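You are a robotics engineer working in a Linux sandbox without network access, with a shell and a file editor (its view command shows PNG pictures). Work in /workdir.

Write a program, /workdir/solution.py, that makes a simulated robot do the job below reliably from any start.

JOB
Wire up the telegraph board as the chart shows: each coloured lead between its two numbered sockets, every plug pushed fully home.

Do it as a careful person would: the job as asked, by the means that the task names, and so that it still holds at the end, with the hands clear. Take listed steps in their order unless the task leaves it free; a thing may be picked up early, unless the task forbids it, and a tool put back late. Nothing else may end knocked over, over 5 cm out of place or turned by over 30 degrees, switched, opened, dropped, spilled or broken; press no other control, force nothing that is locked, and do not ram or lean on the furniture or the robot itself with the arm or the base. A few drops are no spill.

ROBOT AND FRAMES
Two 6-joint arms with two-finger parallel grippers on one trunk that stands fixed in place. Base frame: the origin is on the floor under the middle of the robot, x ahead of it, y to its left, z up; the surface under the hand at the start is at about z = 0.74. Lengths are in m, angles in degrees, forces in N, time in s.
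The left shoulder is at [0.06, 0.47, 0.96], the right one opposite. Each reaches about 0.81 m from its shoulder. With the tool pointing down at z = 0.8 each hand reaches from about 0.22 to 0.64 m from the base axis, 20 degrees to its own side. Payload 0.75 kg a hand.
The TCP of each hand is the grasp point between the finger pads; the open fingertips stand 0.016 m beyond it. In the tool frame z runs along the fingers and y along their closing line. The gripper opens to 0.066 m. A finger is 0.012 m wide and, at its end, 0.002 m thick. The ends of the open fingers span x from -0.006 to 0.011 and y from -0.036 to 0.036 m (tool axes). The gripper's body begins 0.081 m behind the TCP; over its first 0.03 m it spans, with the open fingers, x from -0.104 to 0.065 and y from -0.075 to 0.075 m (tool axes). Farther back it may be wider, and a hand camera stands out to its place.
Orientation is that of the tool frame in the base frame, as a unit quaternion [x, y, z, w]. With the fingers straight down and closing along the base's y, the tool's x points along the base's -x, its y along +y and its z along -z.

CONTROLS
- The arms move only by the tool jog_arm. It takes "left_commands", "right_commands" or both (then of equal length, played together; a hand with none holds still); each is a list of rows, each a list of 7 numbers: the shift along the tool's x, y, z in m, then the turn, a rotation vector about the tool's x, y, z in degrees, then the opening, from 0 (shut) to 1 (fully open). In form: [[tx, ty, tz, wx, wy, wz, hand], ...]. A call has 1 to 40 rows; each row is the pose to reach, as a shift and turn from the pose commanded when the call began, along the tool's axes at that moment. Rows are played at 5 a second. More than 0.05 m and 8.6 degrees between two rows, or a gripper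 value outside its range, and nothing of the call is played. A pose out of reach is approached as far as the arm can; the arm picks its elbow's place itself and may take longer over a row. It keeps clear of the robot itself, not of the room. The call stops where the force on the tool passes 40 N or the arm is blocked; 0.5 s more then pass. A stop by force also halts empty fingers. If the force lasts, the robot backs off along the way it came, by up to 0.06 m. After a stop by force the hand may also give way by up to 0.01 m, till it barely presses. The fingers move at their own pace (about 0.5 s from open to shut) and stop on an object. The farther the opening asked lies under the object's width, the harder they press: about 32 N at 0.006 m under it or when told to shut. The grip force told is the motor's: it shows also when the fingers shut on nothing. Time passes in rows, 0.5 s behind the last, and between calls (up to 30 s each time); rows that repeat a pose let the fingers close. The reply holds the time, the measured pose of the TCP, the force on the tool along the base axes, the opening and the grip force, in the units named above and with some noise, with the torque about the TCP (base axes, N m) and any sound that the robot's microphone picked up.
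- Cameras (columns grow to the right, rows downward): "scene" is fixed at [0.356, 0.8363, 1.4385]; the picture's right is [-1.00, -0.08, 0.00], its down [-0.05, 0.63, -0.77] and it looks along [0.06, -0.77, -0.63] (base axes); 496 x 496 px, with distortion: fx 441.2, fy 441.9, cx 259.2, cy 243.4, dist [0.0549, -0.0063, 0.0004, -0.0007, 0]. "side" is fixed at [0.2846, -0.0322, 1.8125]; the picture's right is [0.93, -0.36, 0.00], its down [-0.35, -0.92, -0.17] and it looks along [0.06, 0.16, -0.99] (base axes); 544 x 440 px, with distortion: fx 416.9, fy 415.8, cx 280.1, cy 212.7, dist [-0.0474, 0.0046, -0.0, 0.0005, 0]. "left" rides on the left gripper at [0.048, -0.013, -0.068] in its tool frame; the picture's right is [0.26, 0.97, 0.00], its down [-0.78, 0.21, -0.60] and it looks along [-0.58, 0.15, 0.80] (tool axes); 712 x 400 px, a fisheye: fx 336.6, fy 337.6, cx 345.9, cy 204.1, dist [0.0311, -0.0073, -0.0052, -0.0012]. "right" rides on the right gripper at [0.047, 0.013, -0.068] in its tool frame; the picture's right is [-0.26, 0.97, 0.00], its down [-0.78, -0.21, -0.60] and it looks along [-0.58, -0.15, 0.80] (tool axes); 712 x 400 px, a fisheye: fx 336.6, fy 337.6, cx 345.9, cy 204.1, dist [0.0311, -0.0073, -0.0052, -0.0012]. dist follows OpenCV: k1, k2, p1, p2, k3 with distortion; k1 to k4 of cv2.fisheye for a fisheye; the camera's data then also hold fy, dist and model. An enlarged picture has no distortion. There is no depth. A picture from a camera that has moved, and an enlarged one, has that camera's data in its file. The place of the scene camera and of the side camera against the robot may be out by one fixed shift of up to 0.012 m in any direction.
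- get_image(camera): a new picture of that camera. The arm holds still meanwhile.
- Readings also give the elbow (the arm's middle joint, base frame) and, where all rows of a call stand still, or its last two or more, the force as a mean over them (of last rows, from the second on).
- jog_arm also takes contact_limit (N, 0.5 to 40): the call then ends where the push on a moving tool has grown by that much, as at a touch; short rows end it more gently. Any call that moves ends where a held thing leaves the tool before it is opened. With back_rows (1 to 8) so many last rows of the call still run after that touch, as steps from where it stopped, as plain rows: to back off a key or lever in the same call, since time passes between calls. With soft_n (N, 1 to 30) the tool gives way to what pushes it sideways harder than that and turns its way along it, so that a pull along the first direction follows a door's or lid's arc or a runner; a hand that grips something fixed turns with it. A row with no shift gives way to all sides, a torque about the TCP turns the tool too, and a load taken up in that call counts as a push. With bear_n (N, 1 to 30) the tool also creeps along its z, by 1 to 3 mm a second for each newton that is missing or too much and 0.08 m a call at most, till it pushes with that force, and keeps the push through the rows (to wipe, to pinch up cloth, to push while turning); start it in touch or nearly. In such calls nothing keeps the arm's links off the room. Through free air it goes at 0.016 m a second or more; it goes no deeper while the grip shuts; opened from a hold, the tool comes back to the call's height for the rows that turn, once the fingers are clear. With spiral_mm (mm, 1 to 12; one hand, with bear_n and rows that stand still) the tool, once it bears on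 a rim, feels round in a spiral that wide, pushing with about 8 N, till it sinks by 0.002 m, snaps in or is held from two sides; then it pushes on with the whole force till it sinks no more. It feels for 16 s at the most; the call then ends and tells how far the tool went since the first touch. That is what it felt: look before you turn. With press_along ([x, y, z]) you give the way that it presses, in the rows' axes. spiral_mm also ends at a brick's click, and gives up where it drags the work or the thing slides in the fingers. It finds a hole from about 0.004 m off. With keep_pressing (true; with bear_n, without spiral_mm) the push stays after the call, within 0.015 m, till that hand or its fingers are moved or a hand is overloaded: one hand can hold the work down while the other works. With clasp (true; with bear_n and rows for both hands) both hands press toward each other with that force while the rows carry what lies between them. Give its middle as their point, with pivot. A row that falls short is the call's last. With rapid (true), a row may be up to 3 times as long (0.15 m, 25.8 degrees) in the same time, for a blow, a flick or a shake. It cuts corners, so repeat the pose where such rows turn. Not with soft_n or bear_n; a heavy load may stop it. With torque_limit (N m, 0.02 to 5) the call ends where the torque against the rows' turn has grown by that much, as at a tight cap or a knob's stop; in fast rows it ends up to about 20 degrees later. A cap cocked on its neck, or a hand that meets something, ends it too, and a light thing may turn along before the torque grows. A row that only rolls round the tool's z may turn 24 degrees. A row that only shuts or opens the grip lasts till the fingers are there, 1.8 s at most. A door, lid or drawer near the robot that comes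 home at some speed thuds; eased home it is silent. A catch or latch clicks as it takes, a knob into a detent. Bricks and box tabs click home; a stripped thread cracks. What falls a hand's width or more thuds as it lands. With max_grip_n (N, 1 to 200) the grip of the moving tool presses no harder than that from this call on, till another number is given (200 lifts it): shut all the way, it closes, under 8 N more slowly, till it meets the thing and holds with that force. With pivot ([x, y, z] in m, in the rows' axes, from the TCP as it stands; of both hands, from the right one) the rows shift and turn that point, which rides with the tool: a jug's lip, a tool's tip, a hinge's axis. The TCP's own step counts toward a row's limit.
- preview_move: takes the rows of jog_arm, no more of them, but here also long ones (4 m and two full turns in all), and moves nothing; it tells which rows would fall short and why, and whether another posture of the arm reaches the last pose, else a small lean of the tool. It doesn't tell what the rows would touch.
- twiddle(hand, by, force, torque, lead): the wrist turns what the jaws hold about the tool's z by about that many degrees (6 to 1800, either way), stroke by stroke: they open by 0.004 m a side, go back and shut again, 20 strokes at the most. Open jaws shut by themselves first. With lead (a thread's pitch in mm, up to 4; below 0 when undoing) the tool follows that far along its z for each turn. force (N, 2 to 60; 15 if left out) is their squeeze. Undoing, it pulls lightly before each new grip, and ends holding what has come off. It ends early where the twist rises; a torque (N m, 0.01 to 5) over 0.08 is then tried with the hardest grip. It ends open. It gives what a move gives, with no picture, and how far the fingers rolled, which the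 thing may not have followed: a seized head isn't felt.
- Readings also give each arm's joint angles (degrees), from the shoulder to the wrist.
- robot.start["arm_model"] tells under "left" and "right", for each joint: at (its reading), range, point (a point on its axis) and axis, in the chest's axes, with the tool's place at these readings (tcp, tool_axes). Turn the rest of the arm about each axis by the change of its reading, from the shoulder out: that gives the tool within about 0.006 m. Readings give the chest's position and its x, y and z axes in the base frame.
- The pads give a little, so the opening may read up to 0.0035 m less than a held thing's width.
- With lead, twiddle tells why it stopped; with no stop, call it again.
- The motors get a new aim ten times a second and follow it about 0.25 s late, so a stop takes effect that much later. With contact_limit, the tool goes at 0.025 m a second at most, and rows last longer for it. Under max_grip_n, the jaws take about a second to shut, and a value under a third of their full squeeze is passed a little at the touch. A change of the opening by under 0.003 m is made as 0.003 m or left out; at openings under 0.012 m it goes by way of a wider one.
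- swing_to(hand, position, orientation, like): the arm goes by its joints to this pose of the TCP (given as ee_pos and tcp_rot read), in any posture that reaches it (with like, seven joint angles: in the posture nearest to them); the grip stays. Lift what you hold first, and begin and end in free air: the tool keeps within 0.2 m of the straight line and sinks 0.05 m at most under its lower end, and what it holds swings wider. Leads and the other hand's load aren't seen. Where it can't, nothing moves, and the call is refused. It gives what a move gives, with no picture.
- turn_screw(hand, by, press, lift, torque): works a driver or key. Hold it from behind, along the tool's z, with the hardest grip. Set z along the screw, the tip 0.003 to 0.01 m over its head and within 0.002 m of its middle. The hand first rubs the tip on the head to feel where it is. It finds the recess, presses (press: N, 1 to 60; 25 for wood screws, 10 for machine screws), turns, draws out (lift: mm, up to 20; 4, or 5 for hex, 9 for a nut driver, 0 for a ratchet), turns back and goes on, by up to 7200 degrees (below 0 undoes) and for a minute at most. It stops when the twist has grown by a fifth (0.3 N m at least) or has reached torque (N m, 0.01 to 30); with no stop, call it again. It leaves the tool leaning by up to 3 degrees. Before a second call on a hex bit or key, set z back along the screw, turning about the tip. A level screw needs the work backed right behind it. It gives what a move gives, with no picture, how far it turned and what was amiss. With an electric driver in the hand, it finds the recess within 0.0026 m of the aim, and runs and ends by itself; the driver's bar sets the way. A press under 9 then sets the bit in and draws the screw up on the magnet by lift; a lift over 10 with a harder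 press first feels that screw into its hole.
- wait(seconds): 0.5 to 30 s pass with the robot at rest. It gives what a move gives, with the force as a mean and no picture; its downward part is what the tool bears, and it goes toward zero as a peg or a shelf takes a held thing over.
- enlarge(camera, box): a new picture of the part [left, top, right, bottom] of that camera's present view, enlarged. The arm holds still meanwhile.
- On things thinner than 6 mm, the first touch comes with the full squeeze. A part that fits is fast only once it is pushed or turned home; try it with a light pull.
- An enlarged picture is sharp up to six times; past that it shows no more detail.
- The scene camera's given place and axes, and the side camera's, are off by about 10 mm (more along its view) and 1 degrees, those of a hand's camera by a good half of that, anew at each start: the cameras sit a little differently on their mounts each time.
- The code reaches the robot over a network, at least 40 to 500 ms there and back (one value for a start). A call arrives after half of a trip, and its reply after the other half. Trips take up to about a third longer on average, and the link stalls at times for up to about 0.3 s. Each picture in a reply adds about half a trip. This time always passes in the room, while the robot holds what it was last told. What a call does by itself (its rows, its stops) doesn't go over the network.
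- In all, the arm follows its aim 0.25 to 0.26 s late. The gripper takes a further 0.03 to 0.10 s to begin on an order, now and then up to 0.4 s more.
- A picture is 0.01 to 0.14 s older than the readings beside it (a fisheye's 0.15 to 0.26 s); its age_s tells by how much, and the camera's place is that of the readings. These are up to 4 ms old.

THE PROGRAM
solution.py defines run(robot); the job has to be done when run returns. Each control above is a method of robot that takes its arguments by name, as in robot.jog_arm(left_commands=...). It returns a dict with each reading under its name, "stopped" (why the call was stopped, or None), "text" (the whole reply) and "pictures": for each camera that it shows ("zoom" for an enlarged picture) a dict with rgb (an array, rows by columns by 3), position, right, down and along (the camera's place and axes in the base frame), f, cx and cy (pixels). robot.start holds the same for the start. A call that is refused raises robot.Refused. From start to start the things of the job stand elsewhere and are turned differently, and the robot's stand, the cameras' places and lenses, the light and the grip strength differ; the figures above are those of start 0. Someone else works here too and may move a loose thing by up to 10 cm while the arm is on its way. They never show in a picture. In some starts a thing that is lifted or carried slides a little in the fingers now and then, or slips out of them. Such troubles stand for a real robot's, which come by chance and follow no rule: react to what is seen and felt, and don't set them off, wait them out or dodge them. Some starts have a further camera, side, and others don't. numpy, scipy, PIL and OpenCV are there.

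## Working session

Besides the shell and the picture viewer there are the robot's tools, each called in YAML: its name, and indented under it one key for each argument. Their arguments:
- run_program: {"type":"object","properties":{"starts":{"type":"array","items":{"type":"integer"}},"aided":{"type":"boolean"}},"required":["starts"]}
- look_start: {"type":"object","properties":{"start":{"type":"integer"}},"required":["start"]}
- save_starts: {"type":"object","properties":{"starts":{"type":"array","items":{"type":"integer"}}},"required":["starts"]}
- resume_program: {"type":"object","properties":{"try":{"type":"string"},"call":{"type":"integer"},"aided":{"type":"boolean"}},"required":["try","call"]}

Start 0 reads:
t: 0.0
left_ee_pos: [0.3611, 0.2692, 1.0921]
left_tcp_rot: [0.001, 1.0, 0.005, -0.006]
left_ft_force: [0.1, -0.1, -0.3]
left_ft_torque: [-0.01, 0.03, 0.0]
left_width: 0.066
left_grasp_force: 0.1
left_joint angles: [33.8, 1.4, 0.0, 82.2, -0.1, 97.3, 33.6]
left_elbow: [0.116, 0.4329, 1.2579]
right_ee_pos: [0.3481, -0.05, 1.0127]
right_tcp_rot: [-0.003, 1.0, -0.008, -0.004]
right_ft_force: [0.2, -0.8, -0.1]
right_ft_torque: [-0.02, -0.02, -0.02]
right_width: 0.066
right_grasp_force: 0.1
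right_joint angles: [55.6, 33.5, 0.0, 49.8, 0.0, 97.8, 55.2]
right_elbow: [0.1823, -0.2929, 1.1769]
chest position: [-0.0, 0.0, 0.9601]
chest axes: [[1.0, 0.0, 0.0], [0.0, 1.0, 0.0], [0.0, 0.0, 1.0]]
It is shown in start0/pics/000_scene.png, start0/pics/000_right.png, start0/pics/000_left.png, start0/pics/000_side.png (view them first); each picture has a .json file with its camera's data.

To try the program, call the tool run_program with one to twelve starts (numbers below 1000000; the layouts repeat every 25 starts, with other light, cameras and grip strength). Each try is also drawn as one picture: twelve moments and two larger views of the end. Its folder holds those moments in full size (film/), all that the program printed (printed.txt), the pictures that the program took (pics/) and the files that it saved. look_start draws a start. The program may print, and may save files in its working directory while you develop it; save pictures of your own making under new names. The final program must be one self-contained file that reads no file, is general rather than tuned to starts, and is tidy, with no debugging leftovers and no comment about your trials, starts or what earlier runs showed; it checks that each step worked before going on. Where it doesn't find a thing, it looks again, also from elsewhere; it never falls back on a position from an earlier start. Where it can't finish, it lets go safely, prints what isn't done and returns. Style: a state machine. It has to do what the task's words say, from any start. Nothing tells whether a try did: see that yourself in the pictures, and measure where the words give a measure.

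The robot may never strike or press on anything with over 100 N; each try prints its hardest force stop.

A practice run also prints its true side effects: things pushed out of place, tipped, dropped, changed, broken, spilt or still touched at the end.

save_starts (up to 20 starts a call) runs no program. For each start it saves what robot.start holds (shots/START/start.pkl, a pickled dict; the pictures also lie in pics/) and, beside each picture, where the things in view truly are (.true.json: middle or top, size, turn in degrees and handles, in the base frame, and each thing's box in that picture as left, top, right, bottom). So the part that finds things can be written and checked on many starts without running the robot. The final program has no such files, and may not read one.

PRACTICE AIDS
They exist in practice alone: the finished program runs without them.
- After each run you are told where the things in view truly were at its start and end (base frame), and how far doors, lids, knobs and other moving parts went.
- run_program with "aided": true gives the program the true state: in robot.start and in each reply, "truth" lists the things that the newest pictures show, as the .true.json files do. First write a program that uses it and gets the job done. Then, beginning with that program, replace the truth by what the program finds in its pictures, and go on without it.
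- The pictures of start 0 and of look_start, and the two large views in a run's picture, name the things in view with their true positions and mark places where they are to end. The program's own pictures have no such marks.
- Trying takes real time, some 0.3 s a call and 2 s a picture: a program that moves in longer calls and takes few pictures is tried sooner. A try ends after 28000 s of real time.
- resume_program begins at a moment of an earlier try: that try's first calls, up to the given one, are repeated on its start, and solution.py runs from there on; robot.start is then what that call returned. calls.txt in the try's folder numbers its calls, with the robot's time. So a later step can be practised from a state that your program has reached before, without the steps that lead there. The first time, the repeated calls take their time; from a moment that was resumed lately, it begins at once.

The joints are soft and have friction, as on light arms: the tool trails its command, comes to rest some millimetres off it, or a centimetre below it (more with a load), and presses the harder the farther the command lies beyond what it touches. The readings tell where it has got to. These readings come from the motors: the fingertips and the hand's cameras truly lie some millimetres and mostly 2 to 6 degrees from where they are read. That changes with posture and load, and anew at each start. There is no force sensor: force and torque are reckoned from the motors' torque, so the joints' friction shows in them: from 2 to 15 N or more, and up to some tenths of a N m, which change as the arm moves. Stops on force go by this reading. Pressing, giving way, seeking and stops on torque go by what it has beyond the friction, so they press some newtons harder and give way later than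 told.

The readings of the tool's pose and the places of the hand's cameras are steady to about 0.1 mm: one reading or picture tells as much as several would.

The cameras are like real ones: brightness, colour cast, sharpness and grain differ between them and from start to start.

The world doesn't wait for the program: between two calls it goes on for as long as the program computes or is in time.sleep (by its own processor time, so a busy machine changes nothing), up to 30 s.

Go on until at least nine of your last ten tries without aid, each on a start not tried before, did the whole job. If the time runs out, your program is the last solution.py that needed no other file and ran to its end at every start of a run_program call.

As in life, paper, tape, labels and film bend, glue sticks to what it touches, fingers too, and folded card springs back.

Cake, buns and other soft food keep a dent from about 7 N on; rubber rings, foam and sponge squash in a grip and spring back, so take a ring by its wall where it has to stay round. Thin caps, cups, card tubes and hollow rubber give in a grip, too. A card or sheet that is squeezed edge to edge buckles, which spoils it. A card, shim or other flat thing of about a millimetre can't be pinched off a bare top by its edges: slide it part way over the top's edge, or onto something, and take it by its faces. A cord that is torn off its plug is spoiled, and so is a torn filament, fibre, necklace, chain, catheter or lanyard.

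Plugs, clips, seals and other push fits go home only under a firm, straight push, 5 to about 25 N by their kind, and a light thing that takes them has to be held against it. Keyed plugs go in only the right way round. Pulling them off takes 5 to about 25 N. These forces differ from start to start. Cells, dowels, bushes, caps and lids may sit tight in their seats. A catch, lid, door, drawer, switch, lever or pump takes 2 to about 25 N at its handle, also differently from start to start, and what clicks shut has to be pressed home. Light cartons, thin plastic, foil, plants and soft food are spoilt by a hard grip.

```bash
cd /workdir; ls -laR . | head -50; cat start0/pics/*.json; nproc; free -g; python3 -c "import cv2, scipy, numpy; print(cv2.__version__, scipy.__version__, numpy.__version__)"
```

```text
.:
total 16
drwxr-xr-x  4 agent agent 4096 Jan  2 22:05 .
drwxr-xr-x 22 root  root  4096 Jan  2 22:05 ..
drwxr-xr-x  2 agent agent 4096 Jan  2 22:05 pics
drwxr-xr-x  3 agent agent 4096 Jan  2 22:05 start0

./pics:
total 8
drwxr-xr-x 2 agent agent 4096 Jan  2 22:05 .
drwxr-xr-x 4 agent agent 4096 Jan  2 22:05 ..

./start0:
total 12
drwxr-xr-x 3 agent agent 4096 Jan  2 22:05 .
drwxr-xr-x 4 agent agent 4096 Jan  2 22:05 ..
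drwxr-xr-x 2 agent agent 4096 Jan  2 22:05 pics

./start0/pics:
total 1480
drwxr-xr-x 2 agent agent   4096 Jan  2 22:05 .
drwxr-xr-x 3 agent agent   4096 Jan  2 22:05 ..
-rw-r--r-- 1 agent agent    274 Jan  1  1970 000_left.json
-rw-r--r-- 1 agent agent 412662 Jan  1  1970 000_left.png
-rw-r--r-- 1 agent agent    278 Jan  1  1970 000_right.json
-rw-r--r-- 1 agent agent 382595 Jan  1  1970 000_right.png
-rw-r--r-- 1 agent agent    276 Jan  1  1970 000_scene.json
-rw-r--r-- 1 agent agent 355246 Jan  1  1970 000_scene.png
-rw-r--r-- 1 agent agent    274 Jan  1  1970 000_side.json
-rw-r--r-- 1 agent agent 335809 Jan  1  1970 000_side.png
{"position": [0.3141, 0.2556, 1.1609], "right": [-0.2538, 0.9672, 0.0147], "down": [0.7837, 0.1967, 0.5892], "along": [0.567, 0.161, -0.8078], "f": 336.6, "cx": 345.9, "cy": 204.1, "fy": 337.6, "dist": [0.0311, -0.0073, -0.0052, -0.0012], "model": "fisheye", "age_s": 0.171}{"position": [0.3017, -0.036, 1.0797], "right": [0.2512, 0.9678, -0.0173], "down": [0.7828, -0.1926, 0.5916], "along": [0.5693, -0.1621, -0.8061], "f": 336.6, "cx": 345.9, "cy": 204.1, "fy": 337.6, "dist": [0.0311, -0.0073, -0.0052, -0.0012], "model": "fisheye", "age_s": 0.236}{"position": [0.356, 0.8363, 1.4385], "right": [-0.9968, -0.0805, 0.0], "down": [-0.051, 0.6315, -0.7737], "along": [0.0623, -0.7712, -0.6335], "f": 441.2, "cx": 259.2, "cy": 243.4, "fy": 441.9, "dist": [0.0549, -0.0063, 0.0004, -0.0007, 0], "model": "radial", "age_s": 0.045}{"position": [0.2846, -0.0322, 1.8125], "right": [0.9336, -0.3583, 0.0], "down": [-0.353, -0.9198, -0.1712], "along": [0.0613, 0.1599, -0.9852], "f": 416.9, "cx": 280.1, "cy": 212.7, "fy": 415.8, "dist": [-0.0474, 0.0046, -0.0, 0.0005, 0], "model": "radial", "age_s": 0.054}2
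               total        used        free      shared  buff/cache   available
Mem:               3           0           3           0           0           3
Swap:              0           0           0
4.12.0 1.16.1 2.3.5
```

View /workdir/start0/pics/000_scene.png

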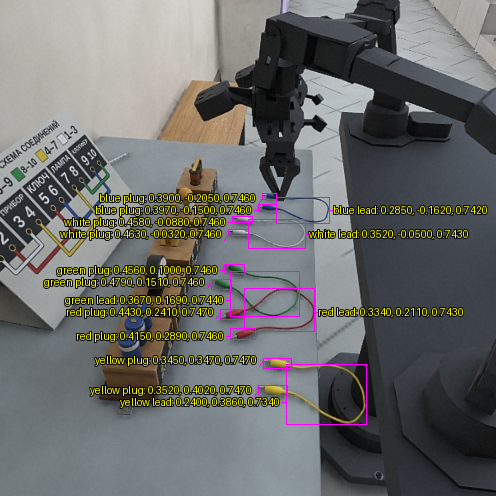

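View /workdir/start0/pics/000_side.png

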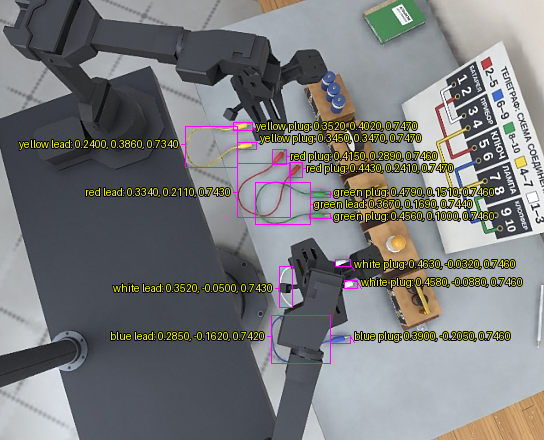

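View /workdir/start0/pics/000_left.png

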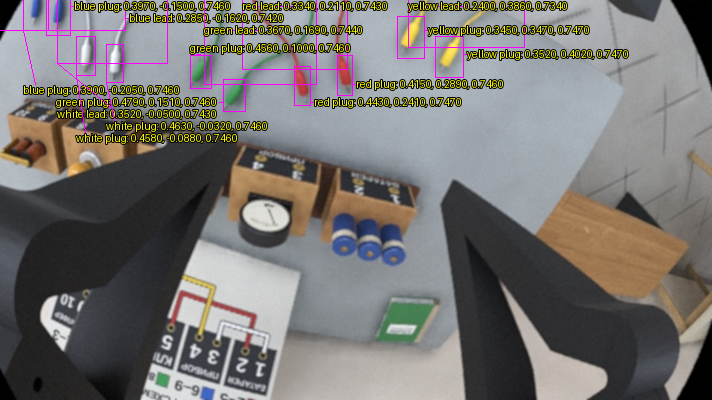

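View /workdir/start0/pics/000_right.png

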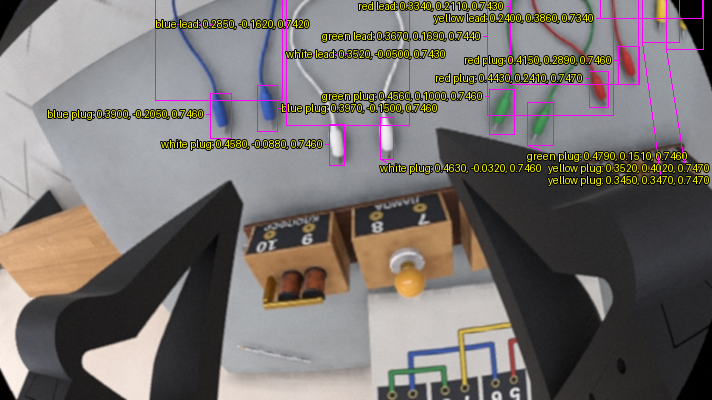

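save_starts:
  starts: [0,1,2,3,4,5,6,7,8,9,10,11,12,13,14,15,16,17,18,19]

```text
shots/0: start.pkl, pics/000_scene.true.json, pics/000_right.true.json, pics/000_left.true.json, pics/000_side.true.json
shots/1: start.pkl, pics/000_scene.true.json, pics/000_right.true.json, pics/000_left.true.json, pics/000_side.true.json
shots/2: start.pkl, pics/000_scene.true.json, pics/000_right.true.json, pics/000_left.true.json, pics/000_side.true.json
shots/3: start.pkl, pics/000_scene.true.json, pics/000_right.true.json, pics/000_left.true.json, pics/000_side.true.json
shots/4: start.pkl, pics/000_scene.true.json, pics/000_right.true.json, pics/000_left.true.json, pics/000_side.true.json
shots/5: start.pkl, pics/000_scene.true.json, pics/000_right.true.json, pics/000_left.true.json, pics/000_side.true.json
shots/6: start.pkl, pics/000_scene.true.json, pics/000_right.true.json, pics/000_left.true.json, pics/000_side.true.json
shots/7: start.pkl, pics/000_scene.true.json, pics/000_right.true.json, pics/000_left.true.json, pics/000_side.true.json
shots/8: start.pkl, pics/000_scene.true.json, pics/000_right.true.json, pics/000_left.true.json, pics/000_side.true.json
shots/9: start.pkl, pics/000_scene.true.json, pics/000_right.true.json, pics/000_left.true.json, pics/000_side.true.json
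shots/10: start.pkl, pics/000_scene.true.json, pics/000_right.true.json, pics/000_left.true.json, pics/000_side.true.json
shots/11: start.pkl, pics/000_scene.true.json, pics/000_right.true.json, pics/000_left.true.json, pics/000_side.true.json
shots/12: start.pkl, pics/000_scene.true.json, pics/000_right.true.json, pics/000_left.true.json, pics/000_side.true.json
shots/13: start.pkl, pics/000_scene.true.json, pics/000_right.true.json, pics/000_left.true.json, pics/000_side.true.json
shots/14: start.pkl, pics/000_scene.true.json, pics/000_right.true.json, pics/000_left.true.json, pics/000_side.true.json
shots/15: start.pkl, pics/000_scene.true.json, pics/000_right.true.json, pics/000_left.true.json, pics/000_side.true.json
shots/16: start.pkl, pics/000_scene.true.json, pics/000_right.true.json, pics/000_left.true.json, pics/000_side.true.json
shots/17: start.pkl, pics/000_scene.true.json, pics/000_right.true.json, pics/000_left.true.json, pics/000_side.true.json
shots/18: start.pkl, pics/000_scene.true.json, pics/000_right.true.json, pics/000_left.true.json, pics/000_side.true.json
shots/19: start.pkl, pics/000_scene.true.json, pics/000_right.true.json, pics/000_left.true.json, pics/000_side.true.json
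```

save_starts:
  starts: [20,21,22,23,24,25,26,27,28,29,30,31,32,33,34,35,36,37,38,39]

```text
shots/20: start.pkl, pics/000_scene.true.json, pics/000_right.true.json, pics/000_left.true.json, pics/000_side.true.json
shots/21: start.pkl, pics/000_scene.true.json, pics/000_right.true.json, pics/000_left.true.json, pics/000_side.true.json
shots/22: start.pkl, pics/000_scene.true.json, pics/000_right.true.json, pics/000_left.true.json, pics/000_side.true.json
shots/23: start.pkl, pics/000_scene.true.json, pics/000_right.true.json, pics/000_left.true.json, pics/000_side.true.json
shots/24: start.pkl, pics/000_scene.true.json, pics/000_right.true.json, pics/000_left.true.json, pics/000_side.true.json
shots/25: start.pkl, pics/000_scene.true.json, pics/000_right.true.json, pics/000_left.true.json, pics/000_side.true.json
shots/26: start.pkl, pics/000_scene.true.json, pics/000_right.true.json, pics/000_left.true.json, pics/000_side.true.json
shots/27: start.pkl, pics/000_scene.true.json, pics/000_right.true.json, pics/000_left.true.json, pics/000_side.true.json
shots/28: start.pkl, pics/000_scene.true.json, pics/000_right.true.json, pics/000_left.true.json, pics/000_side.true.json
shots/29: start.pkl, pics/000_scene.true.json, pics/000_right.true.json, pics/000_left.true.json, pics/000_side.true.json
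shots/30: start.pkl, pics/000_scene.true.json, pics/000_right.true.json, pics/000_left.true.json, pics/000_side.true.json
shots/31: start.pkl, pics/000_scene.true.json, pics/000_right.true.json, pics/000_left.true.json, pics/000_side.true.json
shots/32: start.pkl, pics/000_scene.true.json, pics/000_right.true.json, pics/000_left.true.json, pics/000_side.true.json
shots/33: start.pkl, pics/000_scene.true.json, pics/000_right.true.json, pics/000_left.true.json, pics/000_side.true.json
shots/34: start.pkl, pics/000_scene.true.json, pics/000_right.true.json, pics/000_left.true.json, pics/000_side.true.json
shots/35: start.pkl, pics/000_scene.true.json, pics/000_right.true.json, pics/000_left.true.json, pics/000_side.true.json
shots/36: start.pkl, pics/000_scene.true.json, pics/000_right.true.json, pics/000_left.true.json, pics/000_side.true.json
shots/37: start.pkl, pics/000_scene.true.json, pics/000_right.true.json, pics/000_left.true.json, pics/000_side.true.json
shots/38: start.pkl, pics/000_scene.true.json, pics/000_right.true.json, pics/000_left.true.json, pics/000_side.true.json
shots/39: start.pkl, pics/000_scene.true.json, pics/000_right.true.json, pics/000_left.true.json, pics/000_side.true.json
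```

```bash
cd /workdir; ls shots/0 shots/0/pics; cat shots/0/pics/000_side.true.json; python3 -c "
import pickle
s=pickle.load(open('shots/0/start.pkl','rb'))
for k,v in s.items():
    if k=='pictures':
        for c,p in v.items(): print(c,{a:(b.shape if a=='rgb' else b) for a,b in p.items()})
    else: print(k,v)
"
```

```text
shots/0:
pics
start.pkl

shots/0/pics:
000_left.json
000_left.png
000_left.true.json
000_right.json
000_right.png
000_right.true.json
000_scene.json
000_scene.png
000_scene.true.json
000_side.json
000_side.png
000_side.true.json
{"time_s": 0.0, "things": [{"name": "red lead", "centre": [0.334, 0.211, 0.743], "corners": [[0.391, 0.275, 0.746], [0.273, 0.227, 0.742], [0.317, 0.151, 0.742], [0.418, 0.228, 0.747]], "top_z": 0.747, "box": [237, 163, 290, 217]}, {"name": "red plug", "centre": [0.415, 0.289, 0.746], "size": [0.013, 0.013, 0.044], "yaw": -61.0, "tilt": 90, "foot_top_z": [0.74, 0.753], "box": [272, 149, 286, 164]}, {"name": "red plug", "centre": [0.443, 0.241, 0.747], "size": [0.013, 0.013, 0.044], "yaw": -62.0, "tilt": 89, "foot_top_z": [0.74, 0.753], "box": [289, 162, 302, 177]}, {"name": "blue lead", "centre": [0.285, -0.162, 0.742], "corners": [[0.246, -0.112, 0.741], [0.234, -0.201, 0.74], [0.362, -0.201, 0.746], [0.37, -0.146, 0.746]], "top_z": 0.746, "box": [271, 315, 330, 363]}, {"name": "blue plug", "centre": [0.397, -0.15, 0.746], "size": [0.013, 0.013, 0.044], "yaw": -98.0, "tilt": 90, "foot_top_z": [0.74, 0.753]}, {"name": "blue plug", "centre": [0.39, -0.205, 0.746], "size": [0.013, 0.013, 0.044], "yaw": -98.0, "tilt": 90, "foot_top_z": [0.74, 0.753], "box": [330, 335, 350, 343]}, {"name": "green lead", "centre": [0.367, 0.169, 0.744], "corners": [[0.344, 0.226, 0.742], [0.307, 0.151, 0.745], [0.43, 0.111, 0.746], [0.453,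 0.162, 0.746]], "top_z": 0.746, "box": [255, 182, 310, 224]}, {"name": "green plug", "centre": [0.479, 0.151, 0.746], "size": [0.013, 0.013, 0.044], "yaw": -114.0, "tilt": 90, "foot_top_z": [0.74, 0.753], "box": [310, 191, 330, 197]}, {"name": "green plug", "centre": [0.456, 0.1, 0.746], "size": [0.013, 0.013, 0.044], "yaw": -113.0, "tilt": 90, "foot_top_z": [0.74, 0.753], "box": [309, 213, 330, 218]}, {"name": "yellow lead", "centre": [0.24, 0.386, 0.734], "corners": [[0.204, 0.433, 0.726], [0.193, 0.348, 0.722], [0.318, 0.35, 0.746], [0.324, 0.405, 0.747]], "top_z": 0.747, "box": [185, 126, 237, 167]}, {"name": "yellow plug", "centre": [0.352, 0.402, 0.747], "size": [0.013, 0.013, 0.044], "yaw": -97.0, "tilt": 90, "foot_top_z": [0.74, 0.754], "box": [233, 122, 252, 130]}, {"name": "yellow plug", "centre": [0.345, 0.347, 0.747], "size": [0.013, 0.013, 0.044], "yaw": -96.0, "tilt": 90, "foot_top_z": [0.74, 0.753], "box": [237, 142, 256, 149]}, {"name": "white lead", "centre": [0.352, -0.05, 0.743], "corners": [[0.312, -0.004, 0.742], [0.301, -0.086, 0.742], [0.431, -0.085, 0.746], [0.436, -0.03, 0.746]], "top_z": 0.746, "box": [279, 266, 292, 307]}, {"name": "white plug", "centre": [0.463, -0.032, 0.746], "size": [0.013, 0.013, 0.044], "yaw": -95.0, "tilt": 90, "foot_top_z": [0.74, 0.753], "box": [335, 259, 350, 266]}, {"name": "white plug", "centre": [0.458, -0.088, 0.746], "size": [0.013, 0.013, 0.044], "yaw": -95.0, "tilt": 90, "foot_top_z": [0.74, 0.753], "box": [344, 280, 357, 288]}]}stopped None
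text t: 0.0
left_ee_pos: [0.3611, 0.2692, 1.0921]
left_tcp_rot: [0.001, 1.0, 0.005, -0.006]
left_ft_force: [0.1, -0.1, -0.3]
left_ft_torque: [-0.01, 0.03, 0.0]
left_width: 0.066
left_grasp_force: 0.1
left_joint angles: [33.8, 1.4, 0.0, 82.2, -0.1, 97.3, 33.6]
left_elbow: [0.116, 0.4329, 1.2579]
right_ee_pos: [0.3481, -0.05, 1.0127]
right_tcp_rot: [-0.003, 1.0, -0.008, -0.004]
right_ft_force: [0.2, -0.8, -0.1]
right_ft_torque: [-0.02, -0.02, -0.02]
right_width: 0.066
right_grasp_force: 0.1
right_joint angles: [55.6, 33.5, 0.0, 49.8, 0.0, 97.8, 55.2]
right_elbow: [0.1823, -0.2929, 1.1769]
chest position: [-0.0, 0.0, 0.9601]
chest axes: [[1.0, 0.0, 0.0], [0.0, 1.0, 0.0], [0.0, 0.0, 1.0]]
t 0.0
left_ee_pos [0.3611, 0.2692, 1.0921]
left_tcp_rot [0.001, 1.0, 0.005, -0.006]
left_ft_force [0.1, -0.1, -0.3]
left_ft_torque [-0.01, 0.03, 0.0]
left_width 0.066
left_grasp_force 0.1
left_joint angles [33.8, 1.4, 0.0, 82.2, -0.1, 97.3, 33.6]
left_elbow [0.116, 0.4329, 1.2579]
right_ee_pos [0.3481, -0.05, 1.0127]
right_tcp_rot [-0.003, 1.0, -0.008, -0.004]
right_ft_force [0.2, -0.8, -0.1]
right_ft_torque [-0.02, -0.02, -0.02]
right_width 0.066
right_grasp_force 0.1
right_joint angles [55.6, 33.5, 0.0, 49.8, 0.0, 97.8, 55.2]
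right_elbow [0.1823, -0.2929, 1.1769]
chest position [-0.0, 0.0, 0.9601]
chest axes [[1.0, 0.0, 0.0], [0.0, 1.0, 0.0], [0.0, 0.0, 1.0]]
scene {'position': array([0.356 , 0.8363, 1.4385]), 'right': array([-0.9968, -0.0805,  0.    ]), 'down': array([-0.051 ,  0.6315, -0.7737]), 'along': array([ 0.0623, -0.7712, -0.6335]), 'f': 441.2, 'cx': 259.2, 'cy': 243.4, 'fy': 441.9, 'dist': array([ 0.0549, -0.0063,  0.0004, -0.0007,  0.    ]), 'model': 'radial', 'age_s': 0.045, 'rgb': (496, 496, 3)}
right {'position': array([ 0.3017, -0.036 ,  1.0797]), 'right': array([ 0.2512,  0.9678, -0.0173]), 'down': array([ 0.7828, -0.1926,  0.5916]), 'along': array([ 0.5693, -0.1621, -0.8061]), 'f': 336.6, 'cx': 345.9, 'cy': 204.1, 'fy': 337.6, 'dist': array([ 0.0311, -0.0073, -0.0052, -0.0012]), 'model': 'fisheye', 'age_s': 0.236, 'rgb': (400, 712, 3)}
left {'position': array([0.3141, 0.2556, 1.1609]), 'right': array([-0.2538,  0.9672,  0.0147]), 'down': array([0.7837, 0.1967, 0.5892]), 'along': array([ 0.567 ,  0.161 , -0.8078]), 'f': 336.6, 'cx': 345.9, 'cy': 204.1, 'fy': 337.6, 'dist': array([ 0.0311, -0.0073, -0.0052, -0.0012]), 'model': 'fisheye', 'age_s': 0.171, 'rgb': (400, 712, 3)}
side {'position': array([ 0.2846, -0.0322,  1.8125]), 'right': array([ 0.9336, -0.3583,  0.    ]), 'down': array([-0.353 , -0.9198, -0.1712]), 'along': array([ 0.0613,  0.1599, -0.9852]), 'f': 416.9, 'cx': 280.1, 'cy': 212.7, 'fy': 415.8, 'dist': array([-0.0474,  0.0046, -0.    ,  0.0005,  0.    ]), 'model': 'radial', 'age_s': 0.054, 'rgb': (440, 544, 3)}
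arm_model {'left': {'at': [33.75, 1.43, 0.0, 82.19, -0.1, 97.3, 33.57], 'range': [[-175.0, 175.0], [-104.0, 70.0], [0.0, 0.0], [2.0, 178.0], [-175.0, 175.0], [-105.0, 126.0], [-175.0, 175.0]], 'point': [[0.06, 0.47, -0.048], [0.06, 0.47, 0.0], [0.06, 0.47, 0.0], [0.1157, 0.4328, 0.2984], [0.281, 0.3223, 0.3206], [0.3636, 0.2671, 0.3317], [0.3623, 0.2682, 0.227]], 'axis': [[0.0, 0.0, -1.0], [0.5556, 0.8314, 0.0], [0.0, 0.0, 0.0], [0.5556, 0.8314, 0.0], [-0.8263, 0.5522, -0.1111], [0.5554, 0.8316, 0.0018], [0.0124, -0.0105, 0.9999]], 'slides': [False, False, False, False, False, False, False], 'tcp': [0.3612, 0.2692, 0.132], 'tool_axes': [[-0.9999, 0.0021, 0.0117], [0.0022, 0.9999, 0.0104], [-0.0116, 0.0105, -0.9999]]}, 'right': {'at': [55.56, 33.47, 0.0, 49.85, -0.04, 97.79, 55.21], 'range': [[-175.0, 175.0], [-104.0, 70.0], [0.0, 0.0], [2.0, 178.0], [-175.0, 175.0], [-105.0, 126.0], [-175.0, 175.0]], 'point': [[0.06, -0.47, -0.0481], [0.06, -0.47, 0.0], [0.06, -0.47, 0.0], [0.1817, -0.2926, 0.2174], [0.294, -0.1288, 0.2407], [0.3502, -0.0469, 0.2523], [0.3491, -0.0486, 0.1476]], 'axis': [[0.0, 0.0, 1.0], [-0.8247, 0.5656, 0.0], [0.0, 0.0, 0.0], [-0.8247, 0.5656, 0.0], [0.5617, 0.8191, 0.1164], [-0.8246, 0.5657, -0.0008], [-0.0103, -0.0164, -0.9998]], 'slides': [False, False, False, False, False, False, False], 'tcp': [0.3482, -0.0501, 0.0526], 'tool_axes': [[-0.9999, -0.0051, 0.0096], [-0.0053, 0.9999, -0.0163], [-0.0095, -0.0164, -0.9998]]}}
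```

```bash
cd /workdir; mkdir -p v; cat > mont.py <<'E'
import pickle,cv2,numpy as np,sys
def load(i): return pickle.load(open(f'shots/{i}/start.pkl','rb'))
def mont(ims,cols,w=None):
    H=max(i.shape[0] for i in ims);W=max(i.shape[1] for i in ims)
    rows=(len(ims)+cols-1)//cols
    o=np.zeros((rows*H,cols*W,3),np.uint8)
    for k,i in enumerate(ims):
        if i.ndim==2: i=np.dstack([i]*3)
        o[k//cols*H:k//cols*H+i.shape[0],k%cols*W:k%cols*W+i.shape[1]]=i
    return o
def save(n,rgb): cv2.imwrite(n,rgb[...,::-1] if rgb.ndim==3 else rgb)
E
python3 -c "
from mont import *
for g in range(3):
  ims=[]
  for i in range(g*9,g*9+9):
    s=load(i); im=s['pictures']['scene']['rgb'].copy(); cv2.putText(im,str(i),(5,25),0,1,(255,0,0),2); ims.append(im)
  save(f'v/scene{g}.png',mont(ims,3))
for i in range(40):
    s=load(i); print(i,{c:(p['rgb'].shape[:2],round(p['f'])) for c,p in s['pictures'].items()},s['pictures']['scene']['position'],s['left_ee_pos'],s['right_ee_pos'],s['chest position'])
"
```

```text
0 {'scene': ((496, 496), 441), 'right': ((400, 712), 337), 'left': ((400, 712), 337), 'side': ((440, 544), 417)} [0.356  0.8363 1.4385] [0.3611, 0.2692, 1.0921] [0.3481, -0.05, 1.0127] [-0.0, 0.0, 0.9601]
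1 {'scene': ((496, 496), 508), 'right': ((400, 712), 337), 'left': ((400, 712), 337), 'side': ((440, 544), 387)} [ 0.2997 -0.6163  1.4589] [0.4008, 0.3182, 1.0491] [0.3446, -0.0741, 1.0336] [-0.0001, -0.0002, 0.9601]
2 {'scene': ((496, 496), 557), 'right': ((400, 712), 337), 'left': ((400, 712), 337), 'side': ((440, 544), 376)} [-0.0041  0.8226  1.1648] [0.3108, 0.2793, 1.1397] [0.3437, -0.0758, 1.0129] [0.0, -0.0001, 0.9601]
3 {'scene': ((496, 496), 453), 'right': ((400, 712), 337), 'left': ((400, 712), 337), 'side': ((440, 544), 419)} [0.3737 0.7847 1.5167] [0.3797, 0.313, 1.0851] [0.3425, -0.081, 1.0128] [-0.0, -0.0, 0.9599]
4 {'scene': ((496, 496), 444), 'right': ((400, 712), 337), 'left': ((400, 712), 337), 'side': ((440, 544), 503)} [0.076  0.7675 1.507 ] [0.3434, 0.3671, 1.1256] [0.3519, -0.0178, 1.013] [-0.0001, 0.0001, 0.9599]
5 {'scene': ((496, 496), 683), 'right': ((400, 712), 337), 'left': ((400, 712), 337), 'side': ((440, 544), 386)} [ 0.4462 -1.1458  1.972 ] [0.3728, 0.3389, 1.0491] [0.2845, -0.0452, 1.0622] [0.0002, 0.0, 0.96]
6 {'scene': ((496, 496), 679), 'right': ((400, 712), 337), 'left': ((400, 712), 337), 'side': ((440, 544), 576)} [ 0.2172 -0.9295  1.5498] [0.4017, 0.369, 1.0909] [0.3528, -0.013, 1.0128] [-0.0001, -0.0, 0.9601]
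7 {'scene': ((496, 496), 674), 'right': ((400, 712), 337), 'left': ((400, 712), 337), 'side': ((440, 544), 575)} [ 0.1083 -0.6823  1.0863] [0.3631, 0.3582, 1.1178] [0.3508, -0.0323, 1.0122] [0.0001, 0.0001, 0.9599]
8 {'scene': ((496, 496), 600), 'right': ((400, 712), 337), 'left': ((400, 712), 337), 'side': ((440, 544), 414)} [0.0205 0.8515 1.153 ] [0.3156, 0.2743, 1.1127] [0.3464, -0.0674, 1.0357] [-0.0, -0.0001, 0.9601]
9 {'scene': ((496, 496), 463), 'right': ((400, 712), 337), 'left': ((400, 712), 337), 'side': ((440, 544), 407)} [0.1896 0.717  1.5171] [0.3442, 0.2368, 1.0532] [0.3402, -0.0902, 1.0135] [-0.0, -0.0, 0.96]
10 {'scene': ((496, 496), 563), 'right': ((400, 712), 337), 'left': ((400, 712), 337), 'side': ((440, 544), 381)} [ 0.3294 -0.5595  1.4976] [0.345, 0.2931, 1.0486] [0.287, -0.0237, 1.0637] [0.0, 0.0001, 0.96]
11 {'scene': ((496, 496), 438), 'right': ((400, 712), 337), 'left': ((400, 712), 337), 'side': ((440, 544), 373)} [0.1003 0.7062 1.494 ] [0.2761, 0.2216, 1.13] [0.2845, -0.0472, 1.056] [0.0, 0.0003, 0.9601]
12 {'scene': ((496, 496), 683), 'right': ((400, 712), 337), 'left': ((400, 712), 337), 'side': ((440, 544), 413)} [-0.0457  1.3291  1.9062] [0.3593, 0.3308, 1.0461] [0.2873, -0.0229, 1.0719] [-0.0001, -0.0001, 0.9599]
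13 {'scene': ((496, 496), 657), 'right': ((400, 712), 337), 'left': ((400, 712), 337), 'side': ((440, 544), 411)} [0.0626 1.0105 1.6716] [0.3545, 0.3224, 1.0385] [0.2793, -0.0709, 1.0477] [-0.0, 0.0001, 0.9601]
14 {'scene': ((496, 496), 605), 'right': ((400, 712), 337), 'left': ((400, 712), 337), 'side': ((440, 544), 455)} [-0.008   0.8909  1.2121] [0.3433, 0.3675, 1.1166] [0.2871, 0.0177, 1.0121] [-0.0, 0.0, 0.96]
15 {'scene': ((496, 496), 683), 'right': ((400, 712), 337), 'left': ((400, 712), 337), 'side': ((440, 544), 432)} [ 0.3049 -0.7803  1.7529] [0.3558, 0.408, 1.0658] [0.2855, -0.0369, 1.0811] [-0.0001, -0.0001, 0.9599]
16 {'scene': ((496, 496), 427), 'right': ((400, 712), 337), 'left': ((400, 712), 337), 'side': ((440, 544), 412)} [ 0.4613 -0.642   1.4839] [0.3539, 0.2224, 1.0672] [0.2806, -0.0663, 1.0763] [-0.0, 0.0001, 0.9601]
17 {'scene': ((496, 496), 651), 'right': ((400, 712), 337), 'left': ((400, 712), 337), 'side': ((440, 544), 576)} [-0.0071  0.9982  1.6833] [0.3008, 0.1859, 1.1241] [0.3503, -0.0362, 1.0125] [-0.0, -0.0002, 0.9601]
18 {'scene': ((496, 496), 482), 'right': ((400, 712), 337), 'left': ((400, 712), 337), 'side': ((440, 544), 576)} [0.463  0.6344 1.6257] [0.3454, 0.2348, 1.0747] [0.3424, -0.0836, 1.0133] [-0.0, 0.0001, 0.96]
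19 {'scene': ((496, 496), 516), 'right': ((400, 712), 337), 'left': ((400, 712), 337), 'side': ((440, 544), 467)} [ 0.5277 -0.389   1.6564] [0.4186, 0.3837, 1.0432] [0.3507, -0.0307, 1.0126] [-0.0001, 0.0, 0.9599]
20 {'scene': ((496, 496), 683), 'right': ((400, 712), 337), 'left': ((400, 712), 337), 'side': ((440, 544), 403)} [-0.0589  1.1874  2.0626] [0.4343, 0.2744, 1.0141] [0.346, -0.0656, 1.0125] [-0.0, 0.0, 0.96]
21 {'scene': ((496, 496), 444), 'right': ((400, 712), 337), 'left': ((400, 712), 337), 'side': ((440, 544), 574)} [0.3737 0.8262 1.5195] [0.2857, 0.3057, 1.1368] [0.2879, 0.0037, 1.0126] [-0.0001, -0.0, 0.9601]
22 {'scene': ((496, 496), 683), 'right': ((400, 712), 337), 'left': ((400, 712), 337), 'side': ((440, 544), 576)} [-0.0578  1.6622  2.2992] [0.3206, 0.2688, 1.0792] [0.2811, -0.0654, 1.087] [0.0, -0.0, 0.9602]
23 {'scene': ((496, 496), 621), 'right': ((400, 712), 337), 'left': ((400, 712), 337), 'side': ((440, 544), 382)} [0.0118 0.7472 1.3597] [0.3714, 0.2915, 1.0491] [0.3506, -0.033, 1.0132] [0.0001, -0.0001, 0.9602]
24 {'scene': ((496, 496), 683), 'right': ((400, 712), 337), 'left': ((400, 712), 337), 'side': ((440, 544), 576)} [ 0.6053 -0.953   2.1586] [0.4173, 0.3542, 1.056] [0.3443, -0.0738, 1.0128] [-0.0001, -0.0, 0.9598]
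25 {'scene': ((496, 496), 471), 'right': ((400, 712), 337), 'left': ((400, 712), 337), 'side': ((440, 544), 393)} [0.1761 0.7606 1.4801] [0.4076, 0.3025, 1.0618] [0.287, -0.0267, 1.0785] [0.0001, -0.0, 0.9601]
26 {'scene': ((496, 496), 683), 'right': ((400, 712), 337), 'left': ((400, 712), 337), 'side': ((440, 544), 403)} [ 0.2224 -0.8584  1.7061] [0.4004, 0.34, 1.0373] [0.2839, -0.0513, 1.0844] [-0.0001, 0.0001, 0.96]
27 {'scene': ((496, 496), 461), 'right': ((400, 712), 337), 'left': ((400, 712), 337), 'side': ((440, 544), 386)} [0.1846 0.8223 1.3565] [0.3848, 0.3484, 1.0629] [0.35, -0.0397, 1.0122] [0.0, 0.0, 0.9599]
28 {'scene': ((496, 496), 683), 'right': ((400, 712), 337), 'left': ((400, 712), 337), 'side': ((440, 544), 576)} [0.2469 1.0505 1.7252] [0.3162, 0.2743, 1.1392] [0.3423, -0.0811, 1.013] [0.0, 0.0001, 0.96]
29 {'scene': ((496, 496), 683), 'right': ((400, 712), 337), 'left': ((400, 712), 337), 'side': ((440, 544), 482)} [-0.3221  0.945   2.1895] [0.3151, 0.3519, 1.1339] [0.3496, -0.0396, 1.013] [-0.0001, 0.0001, 0.9599]
30 {'scene': ((496, 496), 437), 'right': ((400, 712), 337), 'left': ((400, 712), 337), 'side': ((440, 544), 398)} [0.3202 0.8026 1.4384] [0.325, 0.2625, 1.1268] [0.2867, -0.029, 1.0772] [0.0001, -0.0001, 0.96]
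31 {'scene': ((496, 496), 657), 'right': ((400, 712), 337), 'left': ((400, 712), 337), 'side': ((440, 544), 576)} [ 0.1832 -0.7461  1.7884] [0.3791, 0.3091, 1.089] [0.2884, -0.0009, 1.013] [0.0, 0.0001, 0.9598]
32 {'scene': ((496, 496), 566), 'right': ((400, 712), 337), 'left': ((400, 712), 337), 'side': ((440, 544), 479)} [ 0.4499 -0.5571  1.4791] [0.4075, 0.3717, 1.0576] [0.2879, -0.0176, 1.0756] [0.0001, 0.0, 0.9601]
33 {'scene': ((496, 496), 495), 'right': ((400, 712), 337), 'left': ((400, 712), 337), 'side': ((440, 544), 403)} [0.1134 0.759  1.4363] [0.295, 0.1952, 1.1151] [0.2813, -0.0646, 1.0869] [0.0001, 0.0001, 0.9598]
34 {'scene': ((496, 496), 487), 'right': ((400, 712), 337), 'left': ((400, 712), 337), 'side': ((440, 544), 576)} [0.2403 0.7177 1.5347] [0.3705, 0.3177, 1.1027] [0.3468, -0.0605, 1.0133] [0.0, 0.0, 0.9602]
35 {'scene': ((496, 496), 501), 'right': ((400, 712), 337), 'left': ((400, 712), 337), 'side': ((440, 544), 510)} [0.3171 0.733  1.526 ] [0.3467, 0.2958, 1.1056] [0.3425, -0.0798, 1.0382] [-0.0, 0.0001, 0.96]
36 {'scene': ((496, 496), 496), 'right': ((400, 712), 337), 'left': ((400, 712), 337), 'side': ((440, 544), 436)} [0.1787 0.7702 1.4549] [0.3505, 0.2696, 1.0743] [0.3443, -0.0746, 1.0362] [-0.0001, 0.0001, 0.9601]
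37 {'scene': ((496, 496), 458), 'right': ((400, 712), 337), 'left': ((400, 712), 337), 'side': ((440, 544), 394)} [ 0.5757 -0.4313  1.6151] [0.3341, 0.2514, 1.0628] [0.2869, -0.0264, 1.0559] [-0.0002, 0.0, 0.9599]
38 {'scene': ((496, 496), 654), 'right': ((400, 712), 337), 'left': ((400, 712), 337), 'side': ((440, 544), 400)} [0.1163 0.7736 1.9173] [0.3358, 0.2484, 1.0741] [0.2838, -0.0488, 1.0416] [-0.0, 0.0002, 0.9601]
39 {'scene': ((496, 496), 483), 'right': ((400, 712), 337), 'left': ((400, 712), 337), 'side': ((440, 544), 484)} [0.2255 0.8851 1.3881] [0.3608, 0.3901, 1.1092] [0.3502, -0.0357, 1.0125] [-0.0001, -0.0001, 0.9601]
```

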